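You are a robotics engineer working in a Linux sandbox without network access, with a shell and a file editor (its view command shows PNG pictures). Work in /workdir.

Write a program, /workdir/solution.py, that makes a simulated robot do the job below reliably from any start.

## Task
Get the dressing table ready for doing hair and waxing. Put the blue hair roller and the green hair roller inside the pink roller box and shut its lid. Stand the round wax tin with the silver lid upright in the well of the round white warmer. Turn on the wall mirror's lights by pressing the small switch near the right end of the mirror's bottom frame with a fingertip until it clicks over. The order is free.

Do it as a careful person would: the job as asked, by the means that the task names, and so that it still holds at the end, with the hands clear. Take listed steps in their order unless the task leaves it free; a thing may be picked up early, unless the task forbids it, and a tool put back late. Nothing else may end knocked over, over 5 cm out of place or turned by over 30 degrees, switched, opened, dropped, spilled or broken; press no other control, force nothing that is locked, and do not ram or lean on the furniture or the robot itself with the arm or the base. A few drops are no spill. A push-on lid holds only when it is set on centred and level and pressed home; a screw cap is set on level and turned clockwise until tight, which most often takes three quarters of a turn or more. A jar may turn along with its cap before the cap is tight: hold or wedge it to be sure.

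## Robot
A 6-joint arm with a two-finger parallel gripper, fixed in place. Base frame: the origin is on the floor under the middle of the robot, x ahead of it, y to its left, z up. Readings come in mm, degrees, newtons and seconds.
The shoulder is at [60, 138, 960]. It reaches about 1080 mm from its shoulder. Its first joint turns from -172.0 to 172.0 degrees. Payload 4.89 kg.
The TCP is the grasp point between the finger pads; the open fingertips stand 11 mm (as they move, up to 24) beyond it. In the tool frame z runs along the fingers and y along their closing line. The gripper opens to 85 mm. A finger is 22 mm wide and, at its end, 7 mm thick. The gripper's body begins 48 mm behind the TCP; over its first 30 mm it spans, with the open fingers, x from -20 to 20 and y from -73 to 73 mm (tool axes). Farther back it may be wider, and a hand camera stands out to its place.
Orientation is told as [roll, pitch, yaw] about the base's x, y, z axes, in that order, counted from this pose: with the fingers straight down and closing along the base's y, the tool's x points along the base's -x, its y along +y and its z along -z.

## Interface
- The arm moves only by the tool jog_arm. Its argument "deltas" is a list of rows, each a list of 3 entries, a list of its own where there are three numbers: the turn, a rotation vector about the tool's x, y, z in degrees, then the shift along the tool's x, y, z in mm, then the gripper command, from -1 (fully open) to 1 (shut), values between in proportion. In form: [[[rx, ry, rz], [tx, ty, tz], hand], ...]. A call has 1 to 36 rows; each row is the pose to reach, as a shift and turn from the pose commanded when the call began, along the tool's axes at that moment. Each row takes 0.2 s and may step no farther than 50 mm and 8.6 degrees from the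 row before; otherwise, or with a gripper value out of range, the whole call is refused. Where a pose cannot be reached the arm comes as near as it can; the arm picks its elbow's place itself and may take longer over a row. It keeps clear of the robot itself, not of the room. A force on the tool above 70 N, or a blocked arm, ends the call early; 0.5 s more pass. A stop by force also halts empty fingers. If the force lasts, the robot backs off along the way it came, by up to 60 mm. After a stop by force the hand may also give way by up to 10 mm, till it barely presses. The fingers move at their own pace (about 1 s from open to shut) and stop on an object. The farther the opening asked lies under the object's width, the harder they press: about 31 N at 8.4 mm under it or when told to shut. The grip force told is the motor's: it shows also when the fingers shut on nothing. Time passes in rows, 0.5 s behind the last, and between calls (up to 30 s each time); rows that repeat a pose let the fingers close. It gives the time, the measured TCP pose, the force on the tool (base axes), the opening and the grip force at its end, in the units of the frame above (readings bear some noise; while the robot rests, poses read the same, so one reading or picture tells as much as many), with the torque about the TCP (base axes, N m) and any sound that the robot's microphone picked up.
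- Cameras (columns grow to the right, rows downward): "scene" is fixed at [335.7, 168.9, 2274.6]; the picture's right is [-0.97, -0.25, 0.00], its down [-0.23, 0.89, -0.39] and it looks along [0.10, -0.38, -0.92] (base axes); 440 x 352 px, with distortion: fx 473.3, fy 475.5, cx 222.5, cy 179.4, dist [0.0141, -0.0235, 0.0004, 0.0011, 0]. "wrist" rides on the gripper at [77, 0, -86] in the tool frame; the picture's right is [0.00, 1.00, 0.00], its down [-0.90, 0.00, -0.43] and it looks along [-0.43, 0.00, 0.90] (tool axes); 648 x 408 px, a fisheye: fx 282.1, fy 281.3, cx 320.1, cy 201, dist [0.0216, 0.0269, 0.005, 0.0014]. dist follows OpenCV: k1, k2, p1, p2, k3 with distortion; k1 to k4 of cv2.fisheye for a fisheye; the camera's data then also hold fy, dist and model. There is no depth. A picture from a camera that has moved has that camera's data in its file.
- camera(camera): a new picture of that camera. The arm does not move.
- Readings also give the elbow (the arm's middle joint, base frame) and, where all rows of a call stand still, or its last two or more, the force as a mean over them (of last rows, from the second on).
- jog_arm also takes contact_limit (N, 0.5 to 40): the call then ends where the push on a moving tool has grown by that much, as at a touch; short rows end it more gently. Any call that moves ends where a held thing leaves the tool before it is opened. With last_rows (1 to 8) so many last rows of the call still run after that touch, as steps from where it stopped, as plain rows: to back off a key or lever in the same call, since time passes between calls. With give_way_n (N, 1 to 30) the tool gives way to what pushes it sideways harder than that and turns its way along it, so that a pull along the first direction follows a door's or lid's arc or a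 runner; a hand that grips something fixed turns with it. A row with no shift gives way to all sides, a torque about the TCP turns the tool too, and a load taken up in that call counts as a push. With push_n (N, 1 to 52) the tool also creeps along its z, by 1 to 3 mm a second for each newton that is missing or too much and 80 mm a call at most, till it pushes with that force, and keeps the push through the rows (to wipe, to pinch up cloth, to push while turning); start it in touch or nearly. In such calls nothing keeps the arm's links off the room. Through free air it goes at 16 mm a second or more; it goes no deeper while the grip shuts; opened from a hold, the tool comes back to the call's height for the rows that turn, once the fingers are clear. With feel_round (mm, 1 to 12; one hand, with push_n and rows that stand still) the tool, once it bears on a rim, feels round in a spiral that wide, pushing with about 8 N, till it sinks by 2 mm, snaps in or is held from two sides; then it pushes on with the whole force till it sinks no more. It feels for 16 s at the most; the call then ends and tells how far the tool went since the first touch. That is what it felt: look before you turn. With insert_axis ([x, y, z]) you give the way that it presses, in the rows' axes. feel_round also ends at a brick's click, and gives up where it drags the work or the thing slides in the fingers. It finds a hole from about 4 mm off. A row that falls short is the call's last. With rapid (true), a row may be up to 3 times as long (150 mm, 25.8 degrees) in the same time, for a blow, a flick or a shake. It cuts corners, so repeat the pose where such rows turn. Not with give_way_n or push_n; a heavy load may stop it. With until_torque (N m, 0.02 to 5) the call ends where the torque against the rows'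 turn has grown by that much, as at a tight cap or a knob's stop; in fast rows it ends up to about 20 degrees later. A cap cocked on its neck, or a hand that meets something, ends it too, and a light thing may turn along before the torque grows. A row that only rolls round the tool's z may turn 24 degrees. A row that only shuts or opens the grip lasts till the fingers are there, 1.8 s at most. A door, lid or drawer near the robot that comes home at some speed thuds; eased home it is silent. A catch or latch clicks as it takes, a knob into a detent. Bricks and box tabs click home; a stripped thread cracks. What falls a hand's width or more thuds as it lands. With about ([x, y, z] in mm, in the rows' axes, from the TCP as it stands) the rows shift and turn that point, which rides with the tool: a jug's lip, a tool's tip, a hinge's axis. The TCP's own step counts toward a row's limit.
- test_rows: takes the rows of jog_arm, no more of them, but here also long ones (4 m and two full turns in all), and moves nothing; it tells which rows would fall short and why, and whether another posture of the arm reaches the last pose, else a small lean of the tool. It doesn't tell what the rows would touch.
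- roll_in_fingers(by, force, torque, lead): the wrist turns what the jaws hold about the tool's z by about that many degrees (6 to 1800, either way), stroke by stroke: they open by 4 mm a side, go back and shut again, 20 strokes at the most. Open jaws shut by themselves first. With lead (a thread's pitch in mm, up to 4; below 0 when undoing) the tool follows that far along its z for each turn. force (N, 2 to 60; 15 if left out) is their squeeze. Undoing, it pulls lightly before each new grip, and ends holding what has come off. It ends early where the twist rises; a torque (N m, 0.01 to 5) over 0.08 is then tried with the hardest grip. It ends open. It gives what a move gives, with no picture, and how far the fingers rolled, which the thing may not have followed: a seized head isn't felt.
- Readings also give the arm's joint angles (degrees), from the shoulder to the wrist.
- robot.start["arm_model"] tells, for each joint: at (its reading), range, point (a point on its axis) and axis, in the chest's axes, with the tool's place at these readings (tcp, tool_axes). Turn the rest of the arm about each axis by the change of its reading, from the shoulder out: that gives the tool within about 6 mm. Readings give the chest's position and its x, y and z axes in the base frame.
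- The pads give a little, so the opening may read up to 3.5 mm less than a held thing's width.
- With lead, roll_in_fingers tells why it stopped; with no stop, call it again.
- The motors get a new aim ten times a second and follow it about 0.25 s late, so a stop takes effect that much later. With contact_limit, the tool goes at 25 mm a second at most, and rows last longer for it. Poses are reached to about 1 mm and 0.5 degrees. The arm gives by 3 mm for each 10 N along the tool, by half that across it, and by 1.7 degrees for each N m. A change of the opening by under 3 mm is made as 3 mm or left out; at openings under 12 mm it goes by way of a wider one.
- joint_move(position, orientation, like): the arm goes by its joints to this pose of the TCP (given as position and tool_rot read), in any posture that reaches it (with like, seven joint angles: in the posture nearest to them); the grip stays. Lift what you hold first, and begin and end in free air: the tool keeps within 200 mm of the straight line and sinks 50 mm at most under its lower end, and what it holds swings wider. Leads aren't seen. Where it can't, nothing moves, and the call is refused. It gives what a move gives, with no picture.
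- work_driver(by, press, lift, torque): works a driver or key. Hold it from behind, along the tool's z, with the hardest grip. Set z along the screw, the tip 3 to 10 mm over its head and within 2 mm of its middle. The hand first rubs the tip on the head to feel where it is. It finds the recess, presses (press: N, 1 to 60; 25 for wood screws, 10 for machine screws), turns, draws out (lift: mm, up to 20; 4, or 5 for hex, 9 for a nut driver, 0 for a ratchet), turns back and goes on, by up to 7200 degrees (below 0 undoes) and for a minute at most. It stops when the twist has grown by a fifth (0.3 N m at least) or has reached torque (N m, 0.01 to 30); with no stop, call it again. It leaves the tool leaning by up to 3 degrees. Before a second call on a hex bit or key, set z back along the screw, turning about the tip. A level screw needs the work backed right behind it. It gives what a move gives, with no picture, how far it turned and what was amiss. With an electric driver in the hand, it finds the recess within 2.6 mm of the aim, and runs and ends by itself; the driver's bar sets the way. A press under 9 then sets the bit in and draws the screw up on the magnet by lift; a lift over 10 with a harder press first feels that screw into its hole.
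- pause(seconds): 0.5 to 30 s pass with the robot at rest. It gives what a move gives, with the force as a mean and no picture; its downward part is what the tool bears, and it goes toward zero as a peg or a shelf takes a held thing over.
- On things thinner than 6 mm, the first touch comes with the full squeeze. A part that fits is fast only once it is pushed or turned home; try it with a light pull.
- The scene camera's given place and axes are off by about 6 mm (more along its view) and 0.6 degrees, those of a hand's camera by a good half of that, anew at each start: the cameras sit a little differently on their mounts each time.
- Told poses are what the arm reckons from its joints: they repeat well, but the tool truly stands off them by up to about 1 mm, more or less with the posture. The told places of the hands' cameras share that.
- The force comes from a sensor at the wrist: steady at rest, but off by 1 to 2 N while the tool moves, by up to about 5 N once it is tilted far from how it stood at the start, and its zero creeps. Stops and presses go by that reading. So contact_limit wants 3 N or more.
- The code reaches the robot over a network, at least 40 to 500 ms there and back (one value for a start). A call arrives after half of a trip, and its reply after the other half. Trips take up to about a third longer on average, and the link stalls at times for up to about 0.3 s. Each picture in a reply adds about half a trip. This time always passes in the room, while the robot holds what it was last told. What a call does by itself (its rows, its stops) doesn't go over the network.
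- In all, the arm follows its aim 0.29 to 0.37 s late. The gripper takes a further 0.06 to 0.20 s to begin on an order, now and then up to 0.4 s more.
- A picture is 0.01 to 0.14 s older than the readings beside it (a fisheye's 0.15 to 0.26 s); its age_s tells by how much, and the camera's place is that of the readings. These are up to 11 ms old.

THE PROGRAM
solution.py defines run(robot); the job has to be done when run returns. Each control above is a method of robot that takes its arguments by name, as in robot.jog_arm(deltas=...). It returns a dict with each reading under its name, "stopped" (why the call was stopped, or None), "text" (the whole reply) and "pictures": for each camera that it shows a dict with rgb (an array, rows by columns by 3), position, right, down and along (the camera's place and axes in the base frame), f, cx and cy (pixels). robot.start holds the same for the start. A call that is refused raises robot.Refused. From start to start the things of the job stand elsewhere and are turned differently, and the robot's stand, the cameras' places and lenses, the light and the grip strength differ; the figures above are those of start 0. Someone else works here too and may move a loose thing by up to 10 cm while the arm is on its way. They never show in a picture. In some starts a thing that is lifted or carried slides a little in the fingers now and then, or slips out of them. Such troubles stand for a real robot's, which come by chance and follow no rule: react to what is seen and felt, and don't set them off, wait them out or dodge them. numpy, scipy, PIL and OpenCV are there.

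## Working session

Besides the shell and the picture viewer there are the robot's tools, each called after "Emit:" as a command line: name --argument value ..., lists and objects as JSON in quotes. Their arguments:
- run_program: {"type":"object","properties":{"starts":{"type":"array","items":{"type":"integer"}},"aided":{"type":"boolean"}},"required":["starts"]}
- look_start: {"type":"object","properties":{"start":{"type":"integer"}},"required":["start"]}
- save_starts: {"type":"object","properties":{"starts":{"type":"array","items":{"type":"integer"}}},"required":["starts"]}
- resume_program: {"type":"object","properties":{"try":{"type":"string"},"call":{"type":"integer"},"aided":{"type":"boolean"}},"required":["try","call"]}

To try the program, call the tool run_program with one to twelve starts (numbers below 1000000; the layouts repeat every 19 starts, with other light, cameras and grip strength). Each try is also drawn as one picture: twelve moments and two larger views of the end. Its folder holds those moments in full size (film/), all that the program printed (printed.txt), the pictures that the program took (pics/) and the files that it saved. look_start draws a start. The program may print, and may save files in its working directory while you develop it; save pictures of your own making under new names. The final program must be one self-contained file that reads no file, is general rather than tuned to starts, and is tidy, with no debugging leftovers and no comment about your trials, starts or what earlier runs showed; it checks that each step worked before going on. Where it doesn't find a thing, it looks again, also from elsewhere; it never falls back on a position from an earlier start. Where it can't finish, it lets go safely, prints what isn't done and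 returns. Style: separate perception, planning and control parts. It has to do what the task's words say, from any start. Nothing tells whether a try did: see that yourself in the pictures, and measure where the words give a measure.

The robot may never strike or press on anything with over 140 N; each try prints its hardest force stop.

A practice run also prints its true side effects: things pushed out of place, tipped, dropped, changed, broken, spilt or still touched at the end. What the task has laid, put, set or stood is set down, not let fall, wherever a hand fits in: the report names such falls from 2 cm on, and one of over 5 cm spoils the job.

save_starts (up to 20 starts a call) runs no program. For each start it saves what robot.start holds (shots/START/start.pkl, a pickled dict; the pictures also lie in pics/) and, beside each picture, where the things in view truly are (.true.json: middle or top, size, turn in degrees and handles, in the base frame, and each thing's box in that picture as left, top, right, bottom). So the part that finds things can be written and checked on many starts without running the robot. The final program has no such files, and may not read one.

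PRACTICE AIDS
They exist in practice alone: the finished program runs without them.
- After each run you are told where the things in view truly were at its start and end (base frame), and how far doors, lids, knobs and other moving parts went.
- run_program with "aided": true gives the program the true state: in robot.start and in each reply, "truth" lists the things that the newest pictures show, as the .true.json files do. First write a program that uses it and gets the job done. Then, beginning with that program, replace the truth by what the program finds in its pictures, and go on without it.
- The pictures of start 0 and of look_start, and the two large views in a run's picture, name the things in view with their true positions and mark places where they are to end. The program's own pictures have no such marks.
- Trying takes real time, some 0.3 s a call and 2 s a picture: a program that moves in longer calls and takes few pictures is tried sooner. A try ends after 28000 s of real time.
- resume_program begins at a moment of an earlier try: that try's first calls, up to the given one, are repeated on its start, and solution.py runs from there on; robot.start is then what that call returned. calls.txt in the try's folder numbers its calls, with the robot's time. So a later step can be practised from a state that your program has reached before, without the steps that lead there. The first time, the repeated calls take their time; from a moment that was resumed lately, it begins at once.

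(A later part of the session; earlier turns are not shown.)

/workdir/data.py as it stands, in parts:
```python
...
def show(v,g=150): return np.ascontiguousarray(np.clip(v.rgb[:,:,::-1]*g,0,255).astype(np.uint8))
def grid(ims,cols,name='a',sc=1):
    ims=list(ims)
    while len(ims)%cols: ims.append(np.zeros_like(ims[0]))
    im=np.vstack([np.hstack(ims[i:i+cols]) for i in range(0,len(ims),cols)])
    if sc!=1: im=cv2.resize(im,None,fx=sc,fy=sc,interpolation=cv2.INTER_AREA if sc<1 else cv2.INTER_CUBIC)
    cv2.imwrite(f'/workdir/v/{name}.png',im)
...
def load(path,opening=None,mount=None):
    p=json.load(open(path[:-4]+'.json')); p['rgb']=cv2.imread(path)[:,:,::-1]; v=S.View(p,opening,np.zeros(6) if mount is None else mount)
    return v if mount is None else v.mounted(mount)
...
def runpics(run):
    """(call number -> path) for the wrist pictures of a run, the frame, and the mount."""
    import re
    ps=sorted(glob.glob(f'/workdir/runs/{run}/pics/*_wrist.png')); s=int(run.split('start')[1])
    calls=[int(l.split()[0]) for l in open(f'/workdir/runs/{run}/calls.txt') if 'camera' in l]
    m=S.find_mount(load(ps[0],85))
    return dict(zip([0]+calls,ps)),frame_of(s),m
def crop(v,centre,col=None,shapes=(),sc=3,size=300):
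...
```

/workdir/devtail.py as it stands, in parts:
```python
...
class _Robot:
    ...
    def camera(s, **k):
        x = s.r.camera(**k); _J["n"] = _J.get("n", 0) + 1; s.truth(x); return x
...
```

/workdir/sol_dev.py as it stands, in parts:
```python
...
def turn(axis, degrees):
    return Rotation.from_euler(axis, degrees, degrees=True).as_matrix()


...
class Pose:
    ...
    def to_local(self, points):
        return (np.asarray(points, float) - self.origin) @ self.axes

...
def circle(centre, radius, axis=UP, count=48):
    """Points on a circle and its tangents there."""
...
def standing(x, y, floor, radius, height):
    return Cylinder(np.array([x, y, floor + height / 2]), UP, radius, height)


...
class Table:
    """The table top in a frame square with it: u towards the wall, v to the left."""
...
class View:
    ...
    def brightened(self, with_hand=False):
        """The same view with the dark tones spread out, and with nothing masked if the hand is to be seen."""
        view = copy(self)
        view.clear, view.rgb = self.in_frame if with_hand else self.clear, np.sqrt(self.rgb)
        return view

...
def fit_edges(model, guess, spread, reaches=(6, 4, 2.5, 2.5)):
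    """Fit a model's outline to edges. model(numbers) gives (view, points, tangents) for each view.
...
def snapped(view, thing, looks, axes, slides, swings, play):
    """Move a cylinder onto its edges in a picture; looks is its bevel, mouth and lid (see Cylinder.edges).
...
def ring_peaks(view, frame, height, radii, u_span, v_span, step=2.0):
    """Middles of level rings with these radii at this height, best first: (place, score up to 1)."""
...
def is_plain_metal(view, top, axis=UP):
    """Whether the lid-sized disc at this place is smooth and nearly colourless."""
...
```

Emit:
run_program --starts '[48,49,50,51,52,53,54,55,56,57,58,59]'

```text
start 48: the program ran to its end; ended at 162 s after 73 calls; force stops 0; side effects: none; picture: runs/020_start48/film.png
truly, at the start (base frame, mm): hair roller middle [640.0, 84.0, 811.0], turned -40.0 degrees; roller box top [761.0, -139.0, 827.0], turned -135.0 degrees; hair roller middle [559.0, 31.0, 811.0], turned -167.0 degrees; roller box lid middle [838.0, -216.0, 903.0], turned to 100.0 degrees (shut 0.0, open 100.0); honey wax tin middle [523.0, -85.0, 816.0], turned -135.0 degrees; wax warmer well top [622.0, -297.0, 815.0], turned -135.0 degrees; mirror light switch middle [442.0, -706.0, 1110.0], turned to -0.0 degrees (shut 0.0, open 40.0)
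truly, at the end (base frame, mm): hair roller middle [766.0, -101.0, 860.0], turned -80.0 degrees; roller box top [761.0, -139.0, 827.0], turned -135.0 degrees; hair roller middle [709.0, -156.0, 860.0], turned -167.0 degrees; roller box lid middle [760.0, -137.0, 882.0], turned to -0.0 degrees (shut 0.0, open 100.0); honey wax tin middle [623.0, -296.0, 851.0], turned -90.0 degrees; honey wax tin lid middle [623.0, -296.0, 883.0], turned -90.0 degrees; roller box switch middle [647.0, -105.0, 805.0], turned to 0.0 degrees (shut 0.0, open 40.0); wax warmer dial middle [564.0, -238.0, 820.0], turned to 0.0 degrees (shut 0.0, open 180.0); hair roller middle [778.0, -155.0, 860.0], turned -135.0 degrees; press-on nail stand middle [417.0, -163.0, 789.0], turned -55.0 degrees; hot roller box middle [750.0, -127.0, 812.0], turned -135.0 degrees; hair roller middle [820.0, -113.0, 860.0], turned -135.0 degrees; wax warmer middle [622.0, -297.0, 822.0], turned -135.0 degrees; curling clamp middle [404.0, -326.0, 822.0], turned to -0.0 degrees (shut 0.0, open 18.0); hot roller box cord middle [859.0, -212.0, 835.0]; curling iron middle [408.0, -330.0, 797.0], turned -135.0 degrees
truly, parts that move: roller box lid turns from 0 (shut) to 100 (open) degrees: 100 at the start, -0 to 100 on the way, -0 at the end; mirror light switch turns from 0 (shut) to 40 (open) degrees: -0 at the start, -0 to 39.9 on the way, 39.9 at the end; wax warmer dial turns from 0 (shut) to 180 (open) degrees: 0 at the start, 0 to 0 on the way, 0 at the end; curling clamp turns from 0 (shut) to 18 (open) degrees: -0 at the start, -0 to -0 on the way, -0 at the end; roller box switch turns from 0 (shut) to 40 (open) degrees: 0 at the start, 0 to 0 on the way, 0 at the end; wide dresser drawer slides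 from 0 (shut) to 336 (open) mm: 0 at the start, 0 to 0 on the way, 0 at the end; lower right linen door turns from 0 (shut) to 100 (open) degrees: 0 at the start, 0 to 0 on the way, 0 at the end; curling iron key slides from 0 (shut) to 3 (open) mm: -0 at the start, -0 to -0 on the way, -0 at the end
All done.

start 49: the program ran to its end; ended at 148 s after 74 calls; force stops 0; side effects: none; picture: runs/020_start49/film.png
truly, at the start (base frame, mm): hair roller middle [590.0, -38.0, 811.0], turned 74.0 degrees; roller box top [761.0, -139.0, 827.0], turned -135.0 degrees; hair roller middle [604.0, 31.0, 811.0], turned -150.0 degrees; roller box lid middle [838.0, -216.0, 903.0], turned to 100.0 degrees (shut 0.0, open 100.0); honey wax tin middle [523.0, -85.0, 816.0], turned -135.0 degrees; wax warmer well top [622.0, -297.0, 815.0], turned -135.0 degrees; mirror light switch middle [442.0, -706.0, 1110.0], turned to -0.0 degrees (shut 0.0, open 40.0)
truly, at the end (base frame, mm): hair roller middle [764.0, -100.0, 860.0], turned 11.0 degrees; roller box top [761.0, -139.0, 827.0], turned -135.0 degrees; hair roller middle [711.0, -155.0, 860.0], turned -154.0 degrees; roller box lid middle [760.0, -137.0, 882.0], turned to -0.0 degrees (shut 0.0, open 100.0); honey wax tin middle [619.0, -298.0, 851.0], turned -90.0 degrees; mirror light switch middle [437.0, -710.0, 1110.0], turned to 39.9 degrees (shut 0.0, open 40.0); honey wax tin lid middle [619.0, -298.0, 883.0], turned -90.0 degrees; roller box switch middle [647.0, -105.0, 805.0], turned to 0.0 degrees (shut 0.0, open 40.0); wax warmer dial middle [564.0, -239.0, 820.0], turned to 0.0 degrees (shut 0.0, open 180.0); hair roller middle [778.0, -155.0, 860.0], turned -135.0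 degrees; hot roller box middle [750.0, -127.0, 812.0], turned -135.0 degrees; press-on nail stand middle [417.0, -163.0, 789.0], turned -55.0 degrees; wax warmer middle [622.0, -297.0, 822.0], turned -135.0 degrees; curling clamp middle [404.0, -326.0, 822.0], turned to -0.0 degrees (shut 0.0, open 18.0); hot roller box cord middle [859.0, -212.0, 835.0]; curling iron middle [408.0, -330.0, 797.0], turned -135.0 degrees
truly, parts that move: roller box lid turns from 0 (shut) to 100 (open) degrees: 100 at the start, -0 to 100 on the way, -0 at the end; mirror light switch turns from 0 (shut) to 40 (open) degrees: -0 at the start, -0 to 39.9 on the way, 39.9 at the end; roller box switch turns from 0 (shut) to 40 (open) degrees: 0 at the start, 0 to 0 on the way, 0 at the end; wax warmer dial turns from 0 (shut) to 180 (open) degrees: 0 at the start, 0 to 0 on the way, 0 at the end; curling clamp turns from 0 (shut) to 18 (open) degrees: -0 at the start, -0 to -0 on the way, -0 at the end; wide dresser drawer slides from 0 (shut) to 336 (open) mm: 0 at the start, 0 to 0 on the way, 0 at the end; curling iron key slides from 0 (shut) to 3 (open) mm: -0 at the start, -0 to -0 on the way, -0 at the end; nail lamp key slides from 0 (shut) to 3 (open) mm: -0 at the start, -0 to -0 on the way, -0 at the end
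All done.

start 50: the program ran to its end; ended at 142 s after 73 calls; force stops 0; side effects: none; picture: runs/020_start50/film.png
truly, at the start (base frame, mm): hair roller middle [650.0, 12.0, 811.0], turned 29.0 degrees; roller box top [797.0, -103.0, 827.0], turned -135.0 degrees; hair roller middle [521.0, 14.0, 811.0], turned -147.0 degrees; roller box lid middle [873.0, -180.0, 903.0], turned to 100.0 degrees (shut 0.0, open 100.0); honey wax tin middle [559.0, -49.0, 816.0], turned -135.0 degrees; wax warmer well top [658.0, -262.0, 815.0], turned -135.0 degrees; mirror light switch middle [477.0, -671.0, 1110.0], turned to -0.0 degrees (shut 0.0, open 40.0)
truly, at the end (base frame, mm): hair roller middle [799.0, -65.0, 860.0], turned 38.0 degrees; roller box top [797.0, -103.0, 827.0], turned -135.0 degrees; hair roller middle [751.0, -121.0, 860.0], turned -138.0 degrees; roller box lid middle [795.0, -102.0, 882.0], turned to -0.0 degrees (shut 0.0, open 100.0); honey wax tin middle [655.0, -261.0, 851.0], turned -90.0 degrees; mirror light switch middle [473.0, -675.0, 1110.0], turned to 39.9 degrees (shut 0.0, open 40.0); honey wax tin lid middle [655.0, -261.0, 883.0], turned -90.0 degrees; roller box switch middle [682.0, -69.0, 805.0], turned to 0.0 degrees (shut 0.0, open 40.0); wax warmer dial middle [599.0, -203.0, 820.0], turned to 0.0 degrees (shut 0.0, open 180.0); hair roller middle [813.0, -120.0, 860.0], turned -135.0 degrees; press-on nail stand middle [453.0, -127.0, 789.0], turned -55.0 degrees; hot roller box middle [785.0, -92.0, 812.0], turned -135.0 degrees; hair roller middle [856.0, -78.0, 860.0], turned -135.0 degrees; wax warmer middle [658.0, -262.0, 822.0], turned -135.0 degrees; curling clamp middle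 [439.0, -291.0, 822.0], turned to -0.0 degrees (shut 0.0, open 18.0); hot roller box cord middle [894.0, -177.0, 835.0]
truly, parts that move: roller box lid turns from 0 (shut) to 100 (open) degrees: 100 at the start, -0 to 100 on the way, -0 at the end; mirror light switch turns from 0 (shut) to 40 (open) degrees: -0 at the start, -0 to 39.9 on the way, 39.9 at the end; wax warmer dial turns from 0 (shut) to 180 (open) degrees: 0 at the start, 0 to 0 on the way, 0 at the end; curling clamp turns from 0 (shut) to 18 (open) degrees: -0 at the start, -0 to -0 on the way, -0 at the end; roller box switch turns from 0 (shut) to 40 (open) degrees: 0 at the start, 0 to 0 on the way, 0 at the end; wide dresser drawer slides from 0 (shut) to 336 (open) mm: 0 at the start, 0 to 0 on the way, 0 at the end; curling iron key slides from 0 (shut) to 3 (open) mm: -0 at the start, -0 to -0 on the way, -0 at the end; nail lamp key slides from 0 (shut) to 3 (open) mm: -0 at the start, -0 to -0 on the way, -0 at the end
All done.

start 51: the program ran to its end; ended at 144 s after 74 calls; force stops 0; side effects: none; picture: runs/020_start51/film.png
truly, at the start (base frame, mm): hair roller middle [307.0, 559.0, 811.0], turned 19.0 degrees; roller box top [587.0, 490.0, 827.0], turned -90.0 degrees; hair roller middle [455.0, 510.0, 811.0], turned -26.0 degrees; roller box lid middle [695.0, 490.0, 903.0], turned to 100.0 degrees (shut 0.0, open 100.0); honey wax tin middle [380.0, 360.0, 816.0], turned -90.0 degrees; wax warmer well top [600.0, 280.0, 815.0], turned -90.0 degrees; mirror light switch middle [762.0, -137.0, 1110.0], turned to -0.0 degrees (shut 0.0, open 40.0)
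truly, at the end (base frame, mm): hair roller middle [562.0, 520.0, 860.0], turned -21.0 degrees; hair roller middle [561.0, 443.0, 860.0], turned -26.0 degrees; roller box lid middle [585.0, 490.0, 882.0], turned to -0.0 degrees (shut 0.0, open 100.0); honey wax tin middle [600.0, 281.0, 851.0], turned -45.0 degrees; mirror light switch middle [762.0, -143.0, 1110.0], turned to 39.9 degrees (shut 0.0, open 40.0); honey wax tin lid middle [600.0, 281.0, 883.0], turned -45.0 degrees; roller box switch middle [482.0, 433.0, 805.0], turned to 0.0 degrees (shut 0.0, open 40.0); wax warmer dial middle [517.0, 280.0, 820.0], turned to 0.0 degrees (shut 0.0, open 180.0); hair roller middle [610.0, 490.0, 860.0], turned -90.0 degrees; hair roller middle [610.0, 550.0, 860.0], turned -90.0 degrees; hot roller box middle [570.0, 490.0, 812.0], turned -90.0 degrees; press-on nail stand middle [360.0, 230.0, 789.0], turned -10.0 degrees; wax warmer middle [600.0, 280.0, 822.0], turned -90.0 degrees; curling clamp middle [466.0, 105.0, 822.0], turned to -0.0 degrees (shut 0.0, open 18.0); hot roller box cord middle [707.0, 507.0, 835.0]; curling iron middle [472.0, 105.0, 797.0], turned -90.0 degrees
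truly, parts that move: roller box lid turns from 0 (shut) to 100 (open) degrees: 100 at the start, -0 to 100 on the way, -0 at the end; mirror light switch turns from 0 (shut) to 40 (open) degrees: -0 at the start, -0 to 39.9 on the way, 39.9 at the end; wax warmer dial turns from 0 (shut) to 180 (open) degrees: 0 at the start, 0 to 0 on the way, 0 at the end; curling clamp turns from 0 (shut) to 18 (open) degrees: -0 at the start, -0 to -0 on the way, -0 at the end; roller box switch turns from 0 (shut) to 40 (open) degrees: 0 at the start, 0 to 0 on the way, 0 at the end; wide dresser drawer slides from 0 (shut) to 336 (open) mm: 0 at the start, 0 to 0 on the way, 0 at the end; lower right linen door turns from 0 (shut) to 100 (open) degrees: 0 at the start, 0 to 0 on the way, 0 at the end; curling iron key slides from 0 (shut) to 3 (open) mm: -0 at the start, -0 to -0 on the way, -0 at the end
All done.

start 52: the program ran to its end; ended at 136 s after 73 calls; force stops 0; side effects: none; picture: runs/020_start52/film.png
truly, at the start (base frame, mm): hair roller middle [432.0, 620.0, 811.0], turned 39.0 degrees; roller box top [587.0, 540.0, 827.0], turned -90.0 degrees; hair roller middle [412.0, 515.0, 811.0], turned 89.0 degrees; roller box lid middle [695.0, 540.0, 903.0], turned to 100.0 degrees (shut 0.0, open 100.0); honey wax tin middle [380.0, 410.0, 816.0], turned -90.0 degrees; wax warmer well top [600.0, 330.0, 815.0], turned -90.0 degrees; mirror light switch middle [762.0, -87.0, 1110.0], turned to -0.0 degrees (shut 0.0, open 40.0)
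truly, at the end (base frame, mm): hair roller middle [564.0, 566.0, 860.0], turned -14.0 degrees; roller box top [587.0, 540.0, 827.0], turned -90.0 degrees; hair roller middle [569.0, 490.0, 860.0], turned 66.0 degrees; roller box lid middle [585.0, 540.0, 882.0], turned to -0.0 degrees (shut 0.0, open 100.0); honey wax tin middle [601.0, 331.0, 851.0], turned -46.0 degrees; mirror light switch middle [762.0, -93.0, 1110.0], turned to 39.9 degrees (shut 0.0, open 40.0); honey wax tin lid middle [601.0, 331.0, 883.0], turned -46.0 degrees; roller box switch middle [482.0, 483.0, 805.0], turned to 0.0 degrees (shut 0.0, open 40.0); wax warmer dial middle [518.0, 330.0, 820.0], turned to 0.0 degrees (shut 0.0, open 180.0); hair roller middle [610.0, 540.0, 860.0], turned -90.0 degrees; press-on nail stand middle [360.0, 280.0, 789.0], turned -10.0 degrees; hot roller box middle [570.0, 540.0, 812.0], turned -90.0 degrees; wax warmer middle [600.0, 330.0, 822.0], turned -90.0 degrees; curling clamp middle [466.0, 155.0, 822.0], turned to -0.0 degrees (shut 0.0, open 18.0); curling iron middle [472.0, 155.0, 797.0], turned -90.0 degrees; hot roller box cord middle [707.0, 557.0, 835.0]
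truly, parts that move: roller box lid turns from 0 (shut) to 100 (open) degrees: 100 at the start, -0 to 100 on the way, -0 at the end; mirror light switch turns from 0 (shut) to 40 (open) degrees: -0 at the start, -0 to 39.9 on the way, 39.9 at the end; roller box switch turns from 0 (shut) to 40 (open) degrees: 0 at the start, 0 to 0 on the way, 0 at the end; wax warmer dial turns from 0 (shut) to 180 (open) degrees: 0 at the start, 0 to 0 on the way, 0 at the end; curling clamp turns from 0 (shut) to 18 (open) degrees: -0 at the start, -0 to -0 on the way, -0 at the end; wide dresser drawer slides from 0 (shut) to 336 (open) mm: 0 at the start, 0 to 0 on the way, 0 at the end; curling iron key slides from 0 (shut) to 3 (open) mm: -0 at the start, -0 to -0 on the way, -0 at the end; nail lamp key slides from 0 (shut) to 3 (open) mm: -0 at the start, -0 to -0 on the way, -0 at the end
All done.

start 53: the program ran to its end; ended at 148 s after 74 calls; force stops 0; side effects: none; picture: runs/020_start53/film.png
truly, at the start (base frame, mm): hair roller middle [544.0, 36.0, 811.0], turned 30.0 degrees; roller box top [797.0, -103.0, 827.0], turned -135.0 degrees; hair roller middle [609.0, 25.0, 811.0], turned 7.0 degrees; roller box lid middle [873.0, -180.0, 903.0], turned to 100.0 degrees (shut 0.0, open 100.0); honey wax tin middle [559.0, -49.0, 816.0], turned -135.0 degrees; wax warmer well top [658.0, -262.0, 815.0], turned -135.0 degrees; mirror light switch middle [477.0, -671.0, 1110.0], turned to -0.0 degrees (shut 0.0, open 40.0)
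truly, at the end (base frame, mm): hair roller middle [805.0, -69.0, 860.0], turned 41.0 degrees; roller box top [797.0, -103.0, 827.0], turned -135.0 degrees; hair roller middle [752.0, -124.0, 860.0], turned 58.0 degrees; roller box lid middle [795.0, -102.0, 882.0], turned to -0.0 degrees (shut 0.0, open 100.0); honey wax tin middle [658.0, -263.0, 851.0], turned -91.0 degrees; mirror light switch middle [473.0, -675.0, 1110.0], turned to 39.9 degrees (shut 0.0, open 40.0); honey wax tin lid middle [658.0, -263.0, 883.0], turned -91.0 degrees; roller box switch middle [682.0, -69.0, 805.0], turned to 0.0 degrees (shut 0.0, open 40.0); wax warmer dial middle [600.0, -204.0, 820.0], turned to 0.0 degrees (shut 0.0, open 180.0); hair roller middle [813.0, -120.0, 860.0], turned -135.0 degrees; hair roller middle [856.0, -78.0, 860.0], turned -135.0 degrees; hot roller box middle [785.0, -92.0, 812.0], turned -135.0 degrees; wax warmer middle [658.0, -262.0, 822.0], turned -135.0 degrees; press-on nail stand middle [453.0, -127.0, 789.0], turned -55.0 degrees; curling clamp middle [439.0, -291.0, 822.0], turned to -0.0 degrees (shut 0.0, open 18.0); hot roller box cord middle [894.0, -177.0, 835.0]
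truly, parts that move: roller box lid turns from 0 (shut) to 100 (open) degrees: 100 at the start, -0 to 100 on the way, -0 at the end; mirror light switch turns from 0 (shut) to 40 (open) degrees: -0 at the start, -0 to 39.9 on the way, 39.9 at the end; wax warmer dial turns from 0 (shut) to 180 (open) degrees: 0 at the start, 0 to 0 on the way, 0 at the end; curling clamp turns from 0 (shut) to 18 (open) degrees: -0 at the start, -0 to -0 on the way, -0 at the end; roller box switch turns from 0 (shut) to 40 (open) degrees: 0 at the start, 0 to 0 on the way, 0 at the end; wide dresser drawer slides from 0 (shut) to 336 (open) mm: 0 at the start, 0 to 0 on the way, 0 at the end; curling iron key slides from 0 (shut) to 3 (open) mm: -0 at the start, -0 to -0 on the way, -0 at the end; nail lamp key slides from 0 (shut) to 3 (open) mm: -0 at the start, -0 to -0 on the way, -0 at the end
All done.

start 54: the program ran to its end; ended at 153 s after 74 calls; force stops 0; side effects: none; picture: runs/020_start54/film.png
truly, at the start (base frame, mm): hair roller middle [719.0, -39.0, 811.0], turned 117.0 degrees; roller box top [832.0, -139.0, 827.0], turned -135.0 degrees; hair roller middle [698.0, 28.0, 811.0], turned 48.0 degrees; roller box lid middle [909.0, -216.0, 903.0], turned to 100.0 degrees (shut 0.0, open 100.0); honey wax tin middle [594.0, -85.0, 816.0], turned -135.0 degrees; wax warmer well top [693.0, -297.0, 815.0], turned -135.0 degrees; mirror light switch middle [513.0, -706.0, 1110.0], turned to -0.0 degrees (shut 0.0, open 40.0)
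truly, at the end (base frame, mm): hair roller middle [836.0, -102.0, 860.0], turned 116.0 degrees; hair roller middle [781.0, -156.0, 860.0], turned 47.0 degrees; roller box lid middle [831.0, -137.0, 882.0], turned to -0.0 degrees (shut 0.0, open 100.0); honey wax tin middle [694.0, -297.0, 851.0], turned -90.0 degrees; mirror light switch middle [508.0, -710.0, 1110.0], turned to 39.9 degrees (shut 0.0, open 40.0); honey wax tin lid middle [694.0, -297.0, 883.0], turned -90.0 degrees; roller box switch middle [717.0, -105.0, 805.0], turned to 0.0 degrees (shut 0.0, open 40.0); wax warmer dial middle [635.0, -238.0, 820.0], turned to 0.0 degrees (shut 0.0, open 180.0); hair roller middle [849.0, -155.0, 860.0], turned -135.0 degrees; press-on nail stand middle [488.0, -163.0, 789.0], turned -55.0 degrees; hot roller box middle [820.0, -127.0, 812.0], turned -135.0 degrees; wax warmer middle [693.0, -297.0, 822.0], turned -135.0 degrees; curling clamp middle [475.0, -326.0, 822.0], turned to -0.0 degrees (shut 0.0, open 18.0); hot roller box cord middle [929.0, -212.0, 835.0]; curling iron middle [479.0, -330.0, 797.0], turned -135.0 degrees; hot roller box plug middle [968.0, -275.0, 897.0], turned -135.0 degrees
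truly, parts that move: roller box lid turns from 0 (shut) to 100 (open) degrees: 100 at the start, -0 to 100 on the way, -0 at the end; mirror light switch turns from 0 (shut) to 40 (open) degrees: -0 at the start, -0 to 39.9 on the way, 39.9 at the end; wax warmer dial turns from 0 (shut) to 180 (open) degrees: 0 at the start, 0 to 0 on the way, 0 at the end; curling clamp turns from 0 (shut) to 18 (open) degrees: -0 at the start, -0 to -0 on the way, -0 at the end; roller box switch turns from 0 (shut) to 40 (open) degrees: 0 at the start, 0 to 0 on the way, 0 at the end; wide dresser drawer slides from 0 (shut) to 336 (open) mm: 0 at the start, 0 to 0 on the way, 0 at the end; curling iron key slides from 0 (shut) to 3 (open) mm: -0 at the start, -0 to -0 on the way, -0 at the end; nail lamp key slides from 0 (shut) to 3 (open) mm: -0 at the start, -0 to -0 on the way, -0 at the end
All done.

start 55: the program ran to its end; ended at 144 s after 73 calls; force stops 0; side effects: none; picture: runs/020_start55/film.png
truly, at the start (base frame, mm): hair roller middle [738.0, 88.0, 811.0], turned 1.0 degrees; roller box top [797.0, -104.0, 827.0], turned -135.0 degrees; hair roller middle [452.0, -29.0, 811.0], turned 38.0 degrees; roller box lid middle [873.0, -180.0, 903.0], turned to 100.0 degrees (shut 0.0, open 100.0); honey wax tin middle [559.0, -49.0, 816.0], turned -135.0 degrees; wax warmer well top [658.0, -262.0, 815.0], turned -135.0 degrees
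truly, at the end (base frame, mm): hair roller middle [798.0, -68.0, 860.0], turned -69.0 degrees; hair roller middle [749.0, -125.0, 860.0], turned 38.0 degrees; roller box lid middle [795.0, -102.0, 882.0], turned to -0.0 degrees (shut 0.0, open 100.0); honey wax tin middle [658.0, -263.0, 851.0], turned -179.0 degrees; honey wax tin lid middle [658.0, -263.0, 883.0], turned -179.0 degrees; roller box switch middle [682.0, -70.0, 805.0], turned to 0.0 degrees (shut 0.0, open 40.0); wax warmer dial middle [599.0, -204.0, 820.0], turned to 0.0 degrees (shut 0.0, open 180.0); hair roller middle [813.0, -120.0, 860.0], turned -135.0 degrees; hot roller box middle [785.0, -92.0, 812.0], turned -135.0 degrees; hair roller middle [856.0, -78.0, 860.0], turned -135.0 degrees; press-on nail stand middle [453.0, -127.0, 789.0], turned -55.0 degrees; wax warmer middle [658.0, -262.0, 822.0], turned -135.0 degrees; curling clamp middle [439.0, -291.0, 822.0], turned to -0.0 degrees (shut 0.0, open 18.0); hot roller box cord middle [894.0, -177.0, 835.0]; curling iron middle [444.0, -295.0, 797.0], turned -135.0 degrees; hot roller box plug middle [933.0, -240.0, 897.0], turned -135.0 degrees
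truly, parts that move: roller box lid turns from 0 (shut) to 100 (open) degrees: 100 at the start, -0 to 100 on the way, -0 at the end; wax warmer dial turns from 0 (shut) to 180 (open) degrees: 0 at the start, 0 to 0 on the way, 0 at the end; curling clamp turns from 0 (shut) to 18 (open) degrees: -0 at the start, -0 to -0 on the way, -0 at the end; roller box switch turns from 0 (shut) to 40 (open) degrees: 0 at the start, 0 to 0 on the way, 0 at the end; lower right linen door turns from 0 (shut) to 100 (open) degrees: 0 at the start, 0 to 0 on the way, 0 at the end; wide dresser drawer slides from 0 (shut) to 336 (open) mm: 0 at the start, 0 to 0 on the way, 0 at the end; curling iron key slides from 0 (shut) to 3 (open) mm: -0 at the start, -0 to -0 on the way, -0 at the end; mirror light switch turns from 0 (shut) to 40 (open) degrees: -0 at the start, -0 to 39.9 on the way, 39.9 at the end
All done.

start 56: the program ran to its end; ended at 333 s after 149 calls; force stops 0; side effects: none; picture: runs/020_start56/film.png
truly, at the start (base frame, mm): hair roller middle [407.0, 394.0, 811.0], turned -176.0 degrees; roller box top [587.0, 440.0, 827.0], turned -90.0 degrees; hair roller middle [318.0, 511.0, 811.0], turned 104.0 degrees; roller box lid middle [695.0, 440.0, 903.0], turned to 100.0 degrees (shut 0.0, open 100.0); honey wax tin middle [380.0, 310.0, 816.0], turned -90.0 degrees; wax warmer well top [600.0, 230.0, 815.0], turned -90.0 degrees; honey wax tin lid middle [380.0, 310.0, 848.0], turned -90.0 degrees
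truly, at the end (base frame, mm): hair roller middle [562.0, 467.0, 860.0], turned 144.0 degrees; roller box top [587.0, 440.0, 827.0], turned -90.0 degrees; hair roller middle [563.0, 409.0, 860.0], turned 108.0 degrees; roller box lid middle [585.0, 440.0, 882.0], turned to -0.0 degrees (shut 0.0, open 100.0); honey wax tin middle [601.0, 231.0, 851.0], turned -42.0 degrees; honey wax tin lid middle [601.0, 231.0, 883.0], turned -42.0 degrees; roller box switch middle [482.0, 383.0, 805.0], turned to 0.0 degrees (shut 0.0, open 40.0); wax warmer dial middle [518.0, 230.0, 820.0], turned to 0.0 degrees (shut 0.0, open 180.0); hair roller middle [610.0, 440.0, 860.0], turned -90.0 degrees; press-on nail stand middle [360.0, 180.0, 789.0], turned -10.0 degrees; hot roller box middle [570.0, 440.0, 812.0], turned -90.0 degrees; wax warmer middle [600.0, 230.0, 822.0], turned -90.0 degrees; hair roller middle [610.0, 500.0, 860.0], turned -90.0 degrees; curling clamp middle [466.0, 55.0, 822.0], turned to -0.0 degrees (shut 0.0, open 18.0); curling iron middle [472.0, 55.0, 797.0], turned -90.0 degrees; hot roller box cord middle [707.0, 457.0, 835.0]
truly, parts that move: roller box lid turns from 0 (shut) to 100 (open) degrees: 100 at the start, -0 to 100 on the way, -0 at the end; wax warmer dial turns from 0 (shut) to 180 (open) degrees: 0 at the start, 0 to 0 on the way, 0 at the end; curling clamp turns from 0 (shut) to 18 (open) degrees: -0 at the start, -0 to -0 on the way, -0 at the end; roller box switch turns from 0 (shut) to 40 (open) degrees: 0 at the start, 0 to 0 on the way, 0 at the end; wide dresser drawer slides from 0 (shut) to 336 (open) mm: 0 at the start, 0 to 0 on the way, 0 at the end; lower right linen door turns from 0 (shut) to 100 (open) degrees: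 0 at the start, 0 to 0 on the way, 0 at the end; curling iron key slides from 0 (shut) to 3 (open) mm: -0 at the start, -0 to -0 on the way, -0 at the end; mirror light switch turns from 0 (shut) to 40 (open) degrees: -0 at the start, -0 to 39.9 on the way, 39.9 at the end
wax tin: stopped in row 8: the held thing left the tool; the commanded pose is now the measured one
wax tin: it was not where it had been seen
wax tin: it was not where it had been seen
wax tin: stopped in row 5: the held thing left the tool; the commanded pose is now the measured one
All done.

start 57: the program ran to its end; ended at 143 s after 73 calls; force stops 0; side effects: none; picture: runs/020_start57/film.png
truly, at the start (base frame, mm): hair roller middle [627.0, -21.0, 811.0], turned -131.0 degrees; roller box top [761.0, -139.0, 827.0], turned -135.0 degrees; hair roller middle [730.0, 28.0, 811.0], turned -155.0 degrees; roller box lid middle [838.0, -216.0, 903.0], turned to 100.0 degrees (shut 0.0, open 100.0); honey wax tin middle [523.0, -85.0, 816.0], turned -135.0 degrees; wax warmer well top [622.0, -297.0, 815.0], turned -135.0 degrees; mirror light switch middle [442.0, -706.0, 1110.0], turned to -0.0 degrees (shut 0.0, open 40.0); hair dryer middle [216.0, -449.0, 820.0], turned -135.0 degrees
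truly, at the end (base frame, mm): hair roller middle [772.0, -109.0, 860.0], turned -135.0 degrees; roller box top [761.0, -139.0, 827.0], turned -135.0 degrees; hair roller middle [720.0, -147.0, 860.0], turned 168.0 degrees; roller box lid middle [760.0, -137.0, 882.0], turned to -0.0 degrees (shut 0.0, open 100.0); honey wax tin middle [622.0, -299.0, 851.0], turned -180.0 degrees; mirror light switch middle [437.0, -710.0, 1110.0], turned to 39.9 degrees (shut 0.0, open 40.0); honey wax tin lid middle [622.0, -299.0, 883.0], turned -180.0 degrees; roller box switch middle [647.0, -105.0, 805.0], turned to 0.0 degrees (shut 0.0, open 40.0); wax warmer dial middle [564.0, -239.0, 820.0], turned to 0.0 degrees (shut 0.0, open 180.0); hair roller middle [778.0, -155.0, 860.0], turned -135.0 degrees; press-on nail stand middle [417.0, -163.0, 789.0], turned -55.0 degrees; hot roller box middle [750.0, -127.0, 812.0], turned -135.0 degrees; wax warmer middle [622.0, -297.0, 822.0], turned -135.0 degrees; curling clamp middle [404.0, -326.0, 822.0], turned to -0.0 degrees (shut 0.0, open 18.0); hot roller box cord middle [859.0, -212.0, 835.0]; curling iron middle [408.0, -330.0, 797.0], turned -135.0 degrees
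truly, parts that move: roller box lid turns from 0 (shut) to 100 (open) degrees: 100 at the start, -0 to 100 on the way, -0 at the end; mirror light switch turns from 0 (shut) to 40 (open) degrees: -0 at the start, -0 to 39.9 on the way, 39.9 at the end; wax warmer dial turns from 0 (shut) to 180 (open) degrees: 0 at the start, 0 to 0 on the way, 0 at the end; curling clamp turns from 0 (shut) to 18 (open) degrees: -0 at the start, -0 to -0 on the way, -0 at the end; roller box switch turns from 0 (shut) to 40 (open) degrees: 0 at the start, 0 to 0 on the way, 0 at the end; wide dresser drawer slides from 0 (shut) to 336 (open) mm: 0 at the start, 0 to 0 on the way, 0 at the end; lower right linen door turns from 0 (shut) to 100 (open) degrees: 0 at the start, 0 to 0 on the way, 0 at the end; curling iron key slides from 0 (shut) to 3 (open) mm: -0 at the start, -0 to -0 on the way, -0 at the end
All done.

start 58: the program ran to its end; ended at 154 s after 73 calls; force stops 0; side effects: none; picture: runs/020_start58/film.png
truly, at the start (base frame, mm): hair roller middle [453.0, 495.0, 811.0], turned -142.0 degrees; roller box top [587.0, 490.0, 827.0], turned -90.0 degrees; hair roller middle [454.0, 414.0, 811.0], turned -103.0 degrees; roller box lid middle [695.0, 490.0, 903.0], turned to 100.0 degrees (shut 0.0, open 100.0); honey wax tin middle [380.0, 360.0, 816.0], turned -90.0 degrees; wax warmer well top [600.0, 280.0, 815.0], turned -90.0 degrees
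truly, at the end (base frame, mm): hair roller middle [562.0, 519.0, 860.0], turned -122.0 degrees; roller box top [587.0, 490.0, 827.0], turned -90.0 degrees; hair roller middle [562.0, 443.0, 860.0], turned -123.0 degrees; roller box lid middle [585.0, 490.0, 882.0], turned to -0.0 degrees (shut 0.0, open 100.0); honey wax tin middle [602.0, 282.0, 851.0], turned -45.0 degrees; mirror light switch middle [762.0, -143.0, 1110.0], turned to 39.9 degrees (shut 0.0, open 40.0); honey wax tin lid middle [602.0, 282.0, 883.0], turned -45.0 degrees; roller box switch middle [482.0, 433.0, 805.0], turned to 0.0 degrees (shut 0.0, open 40.0); wax warmer dial middle [518.0, 280.0, 820.0], turned to 0.0 degrees (shut 0.0, open 180.0); hair roller middle [610.0, 490.0, 860.0], turned -90.0 degrees; hair roller middle [610.0, 550.0, 860.0], turned -90.0 degrees; hot roller box middle [570.0, 490.0, 812.0], turned -90.0 degrees; wax warmer middle [600.0, 280.0, 822.0], turned -90.0 degrees; press-on nail stand middle [360.0, 230.0, 789.0], turned -10.0 degrees; curling clamp middle [466.0, 105.0, 822.0], turned to -0.0 degrees (shut 0.0, open 18.0); hot roller box cord middle [707.0, 507.0, 835.0]
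truly, parts that move: roller box lid turns from 0 (shut) to 100 (open) degrees: 100 at the start, -0 to 100 on the way, -0 at the end; wax warmer dial turns from 0 (shut) to 180 (open) degrees: 0 at the start, 0 to 0 on the way, 0 at the end; curling clamp turns from 0 (shut) to 18 (open) degrees: -0 at the start, -0 to -0 on the way, -0 at the end; roller box switch turns from 0 (shut) to 40 (open) degrees: 0 at the start, 0 to 0 on the way, 0 at the end; wide dresser drawer slides from 0 (shut) to 336 (open) mm: 0 at the start, 0 to 0 on the way, 0 at the end; curling iron key slides from 0 (shut) to 3 (open) mm: -0 at the start, -0 to -0 on the way, -0 at the end; mirror light switch turns from 0 (shut) to 40 (open) degrees: -0 at the start, -0 to 39.9 on the way, 39.9 at the end; nail lamp key slides from 0 (shut) to 3 (open) mm: -0 at the start, -0 to -0 on the way, -0 at the end
All done.

start 59: the program ran to its end; ended at 139 s after 74 calls; force stops 0; side effects: none; picture: runs/020_start59/film.png
truly, at the start (base frame, mm): hair roller middle [600.0, 98.0, 811.0], turned -1.0 degrees; roller box top [797.0, -103.0, 827.0], turned -135.0 degrees; hair roller middle [636.0, 6.0, 811.0], turned 166.0 degrees; roller box lid middle [873.0, -180.0, 903.0], turned to 100.0 degrees (shut 0.0, open 100.0); honey wax tin middle [559.0, -49.0, 816.0], turned -135.0 degrees; wax warmer well top [658.0, -262.0, 815.0], turned -135.0 degrees; mirror light switch middle [477.0, -671.0, 1110.0], turned to -0.0 degrees (shut 0.0, open 40.0)
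truly, at the end (base frame, mm): hair roller middle [801.0, -66.0, 860.0], turned 0.0 degrees; roller box top [797.0, -103.0, 827.0], turned -135.0 degrees; hair roller middle [757.0, -108.0, 860.0], turned 163.0 degrees; roller box lid middle [795.0, -102.0, 882.0], turned to -0.0 degrees (shut 0.0, open 100.0); honey wax tin middle [659.0, -262.0, 851.0], turned -90.0 degrees; honey wax tin lid middle [659.0, -262.0, 883.0], turned -90.0 degrees; roller box switch middle [682.0, -69.0, 805.0], turned to 0.0 degrees (shut 0.0, open 40.0); wax warmer dial middle [599.0, -203.0, 820.0], turned to 0.0 degrees (shut 0.0, open 180.0); hair roller middle [813.0, -120.0, 860.0], turned -135.0 degrees; press-on nail stand middle [453.0, -127.0, 789.0], turned -55.0 degrees; hot roller box middle [785.0, -92.0, 812.0], turned -135.0 degrees; hair roller middle [856.0, -78.0, 860.0], turned -135.0 degrees; wax warmer middle [658.0, -262.0, 822.0], turned -135.0 degrees; curling clamp middle [439.0, -291.0, 822.0], turned to -0.0 degrees (shut 0.0, open 18.0); curling iron middle [444.0, -295.0, 797.0], turned -135.0 degrees; hot roller box cord middle [894.0, -177.0, 835.0]
truly, parts that move: roller box lid turns from 0 (shut) to 100 (open) degrees: 100 at the start, -0 to 100 on the way, -0 at the end; mirror light switch turns from 0 (shut) to 40 (open) degrees: -0 at the start, -0 to 39.9 on the way, 39.9 at the end; wax warmer dial turns from 0 (shut) to 180 (open) degrees: 0 at the start, 0 to 0 on the way, 0 at the end; curling clamp turns from 0 (shut) to 18 (open) degrees: -0 at the start, -0 to -0 on the way, -0 at the end; roller box switch turns from 0 (shut) to 40 (open) degrees: 0 at the start, 0 to 0 on the way, 0 at the end; wide dresser drawer slides from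 0 (shut) to 336 (open) mm: 0 at the start, 0 to 0 on the way, 0 at the end; curling iron key slides from 0 (shut) to 3 (open) mm: -0 at the start, -0 to -0 on the way, -0 at the end; nail lamp key slides from 0 (shut) to 3 (open) mm: -0 at the start, -0 to -0 on the way, -0 at the end
All done.
```

View /workdir/runs/020_start56/film.png

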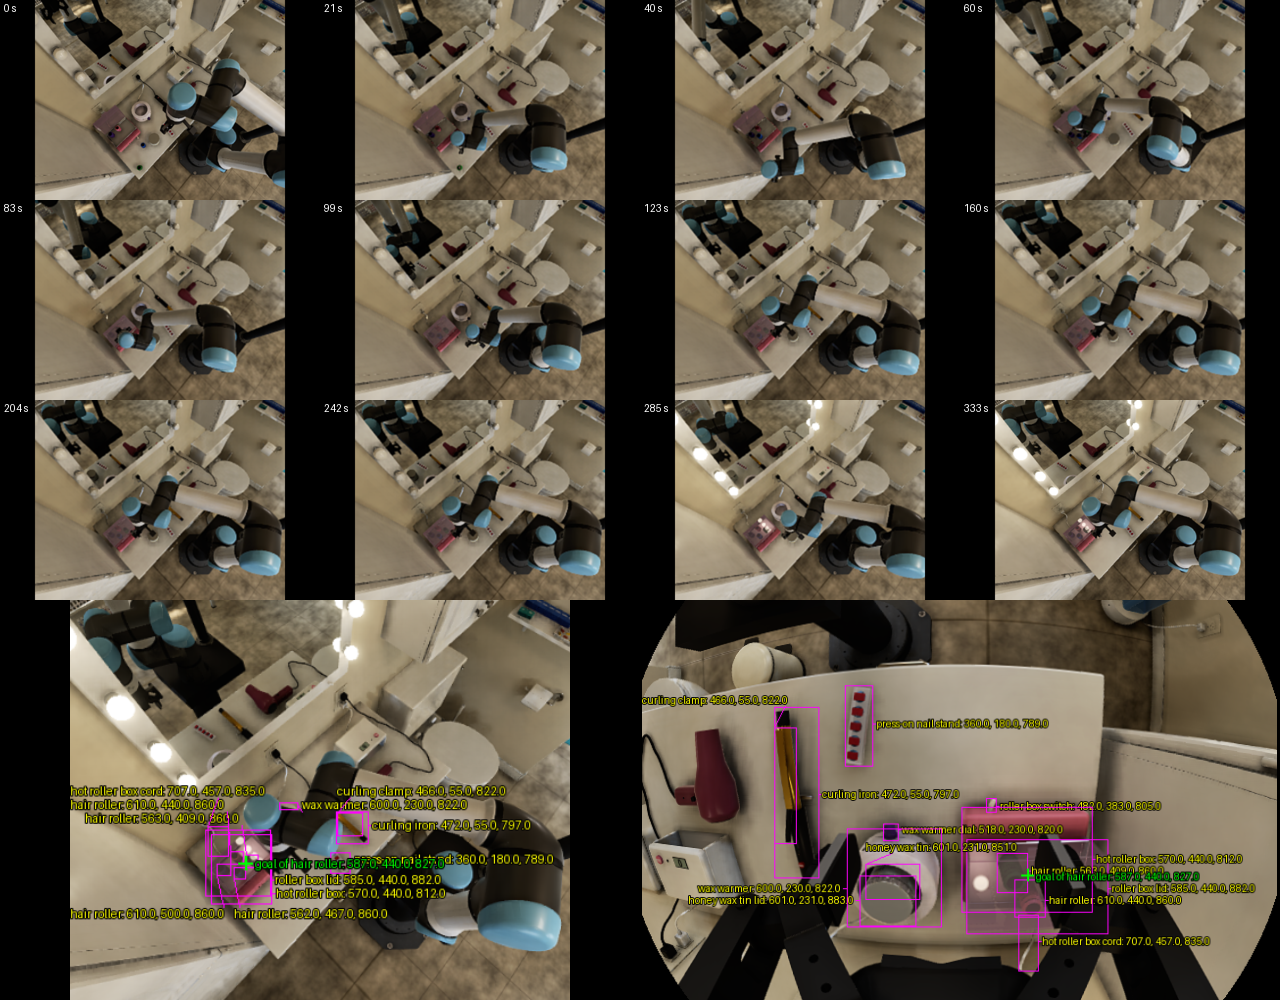

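```bash
cd /workdir; export OMP_NUM_THREADS=1; sed -n 48,135p runs/020_start56/calls.txt | cut -c1-110 | awk '{printf "%s | ", $0; if(NR%2==0) print ""}' | head -50; cat > t32.py <<'E'
from data import *
P,F,m=runpics('020_start56')
ims=[]
for k in P:
    if 48<=k<=128:
        v=load(P[k],85,m); im=show(v); cv2.putText(im,str(k),(20,40),0,1.4,(0,255,255),3); ims.append(cv2.resize(im,None,fx=.42,fy=.42,interpolation=cv2.INTER_AREA))
while len(ims)%6: ims.append(0*ims[0])
grid(ims,6)
E
python3 t32.py
```

```text
48 96.6 s jog_arm | 49 98.9 s jog_arm | 
50 100.2 s jog_arm | 51 101.7 s jog_arm | 
52 104.2 s jog_arm | 53 105.5 s jog_arm | 
54 107.2 s jog_arm | 55 109.1 s jog_arm | 
56 109.2 s camera | 57 111.0 s jog_arm | 
58 111.1 s camera | 59 114.0 s jog_arm | 
60 114.1 s camera | 61 122.7 s jog_arm | 
62 122.8 s camera | 63 125.7 s jog_arm | 
64 125.8 s camera | 65 133.6 s jog_arm | 
66 133.7 s camera | 67 136.4 s jog_arm | 
68 136.6 s camera | 69 146.4 s jog_arm | 
70 146.6 s camera | 71 149.2 s jog_arm | 
72 149.3 s camera | 73 159.9 s jog_arm | 
74 160.0 s camera | 75 162.8 s jog_arm | 
76 162.9 s camera | 77 174.3 s jog_arm | 
78 174.4 s camera | 79 176.3 s jog_arm | 
80 176.4 s camera | 81 178.3 s jog_arm | 
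82 178.4 s camera | 83 181.4 s jog_arm | 
84 181.5 s camera | 85 191.2 s jog_arm | 
86 191.3 s camera | 87 194.2 s jog_arm | 
88 194.3 s camera | 89 204.1 s jog_arm | 
90 204.2 s camera | 91 207.1 s jog_arm | 
92 207.2 s camera | 93 216.3 s jog_arm | 
94 216.4 s camera | 95 219.1 s jog_arm | 
96 219.2 s camera | 97 229.2 s jog_arm | 
98 229.3 s camera | 99 232.2 s jog_arm | 
100 232.3 s camera | 101 242.5 s jog_arm | 
102 242.6 s camera | 103 246.6 s jog_arm | 
104 246.7 s camera | 105 248.5 s jog_arm | 
106 248.6 s camera | 107 251.8 s jog_arm | 
108 251.9 s camera | 109 253.7 s jog_arm | 
110 255.9 s jog_arm | 111 257.4 s jog_arm | 
112 259.3 s jog_arm | 113 261.6 s jog_arm | 
114 263.1 s jog_arm | 115 263.2 s camera | 
116 267.5 s jog_arm | 117 267.6 s camera | 
118 269.5 s jog_arm | 119 269.6 s camera | 
120 272.3 s jog_arm | 121 272.4 s camera | 
122 275.1 s jog_arm | 123 277.4 s jog_arm | 
124 278.8 s jog_arm | 125 280.3 s jog_arm | 
126 281.8 s jog_arm | 127 283.1 s jog_arm | 
128 284.8 s jog_arm | 129 286.5 s jog_arm | 
130 286.6 s camera | 131 288.5 s jog_arm | 
132 288.6 s camera | 133 291.4 s jog_arm | 
134 291.5 s camera | 135 294.5 s jog_arm | 
```

View /workdir/v/a.png

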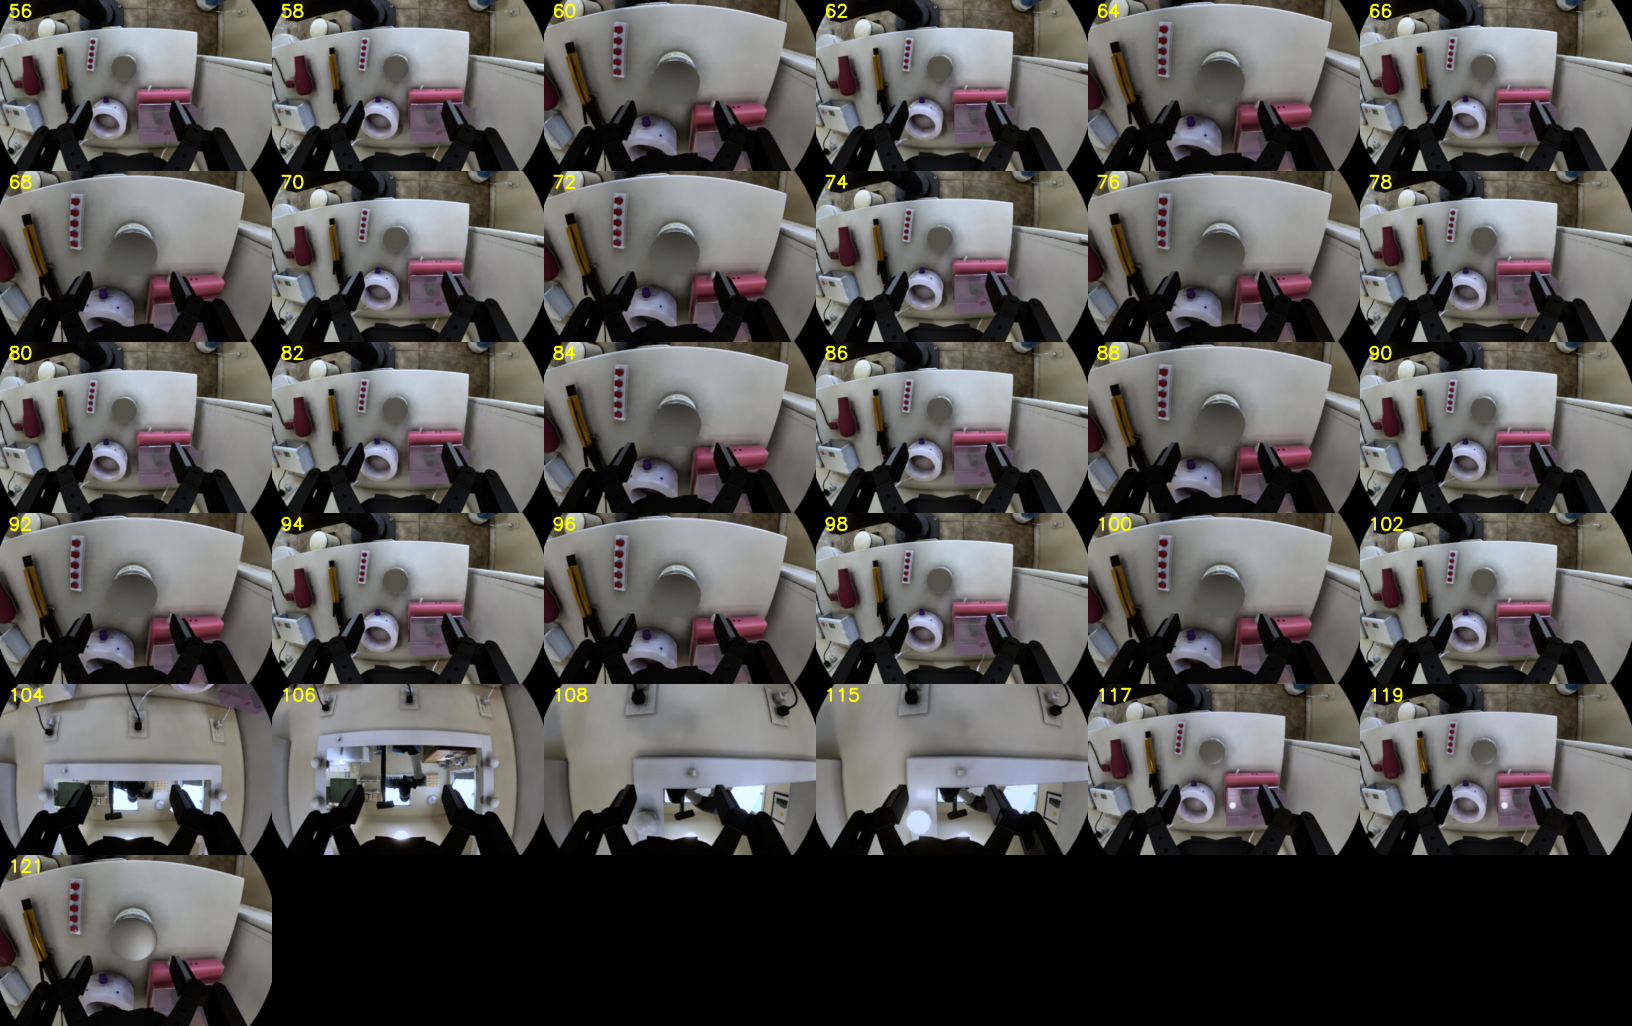

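```bash
cd /workdir; export OMP_NUM_THREADS=1; cat > t33.py <<'E'
from data import *
P,F,m=runpics('020_start56'); T=S.Table(F,-317,125); ims=[]
for k in (58,60,62,64,68,72,84,92,119,121):
    v=load(P[k],85,m); out=[]
    for rough,score in S.ring_peaks(v,F,855,(S.TIN_RADIUS,),(-260,-130),(-190,-70),1.5)[:1]:
        top,sup=S.fit_edges(lambda p:[(v,*S.circle(p,S.TIN_RADIUS,count=60))],rough,[3,3,3],(4,3,2))
        out.append((F.to_local(top).round(1).tolist(),round(float(score),2),round(float(sup[0]),2),bool(S.is_plain_metal(v,top))))
    if k==58: e=S.standing(*top[:2],780,S.TIN_RADIUS,75)
    r,s=S.snapped(v.brightened(),e,S.TIN_LOOKS,S.turn("x",90),S.LEVEL_SLIDES,(0,),[2,.5,2,0,0,0])
    print(k,out,F.to_local(r.centre).round(1),round(s,2))
    ims.append(crop(v,r.centre,sc=np.linalg.norm(v.camera.origin-r.centre)/150,size=300))
grid(ims,5)
E
python3 t33.py
```

```text
58 [([-185.8, -140.8, 855.6], 0.84, 0.93, True)] [-185.1 -141.1  817.8] 0.76
60 [([-184.1, -140.8, 854.6], 0.62, 0.62, True)] [-186.  -140.1  817.7] 0.57
62 [([-185.8, -141.0, 856.3], 0.88, 0.95, True)] [-184.9 -141.2  817.8] 0.85
64 [([-186.4, -141.4, 857.1], 0.64, 0.63, True)] [-186.3 -140.5  818. ] 0.58
68 [([-184.3, -140.9, 855.0], 0.6, 0.73, True)] [-186.2 -140.3  817.9] 0.6
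72 [([-184.6, -140.9, 856.0], 0.64, 0.55, True)] [-186.2 -140.3  817.8] 0.58
84 [([-185.4, -140.7, 854.6], 0.61, 0.63, True)] [-186.2 -140.5  817.8] 0.58
92 [([-184.1, -140.5, 854.3], 0.62, 0.55, True)] [-186.3 -140.2  817.9] 0.57
119 [([-186.1, -141.1, 853.6], 0.84, 0.93, True)] [-185.5 -140.9  817.6] 0.84
121 [([-184.4, -142.0, 854.0], 0.72, 0.8, True)] [-185.7 -140.1  818.1] 0.78
```

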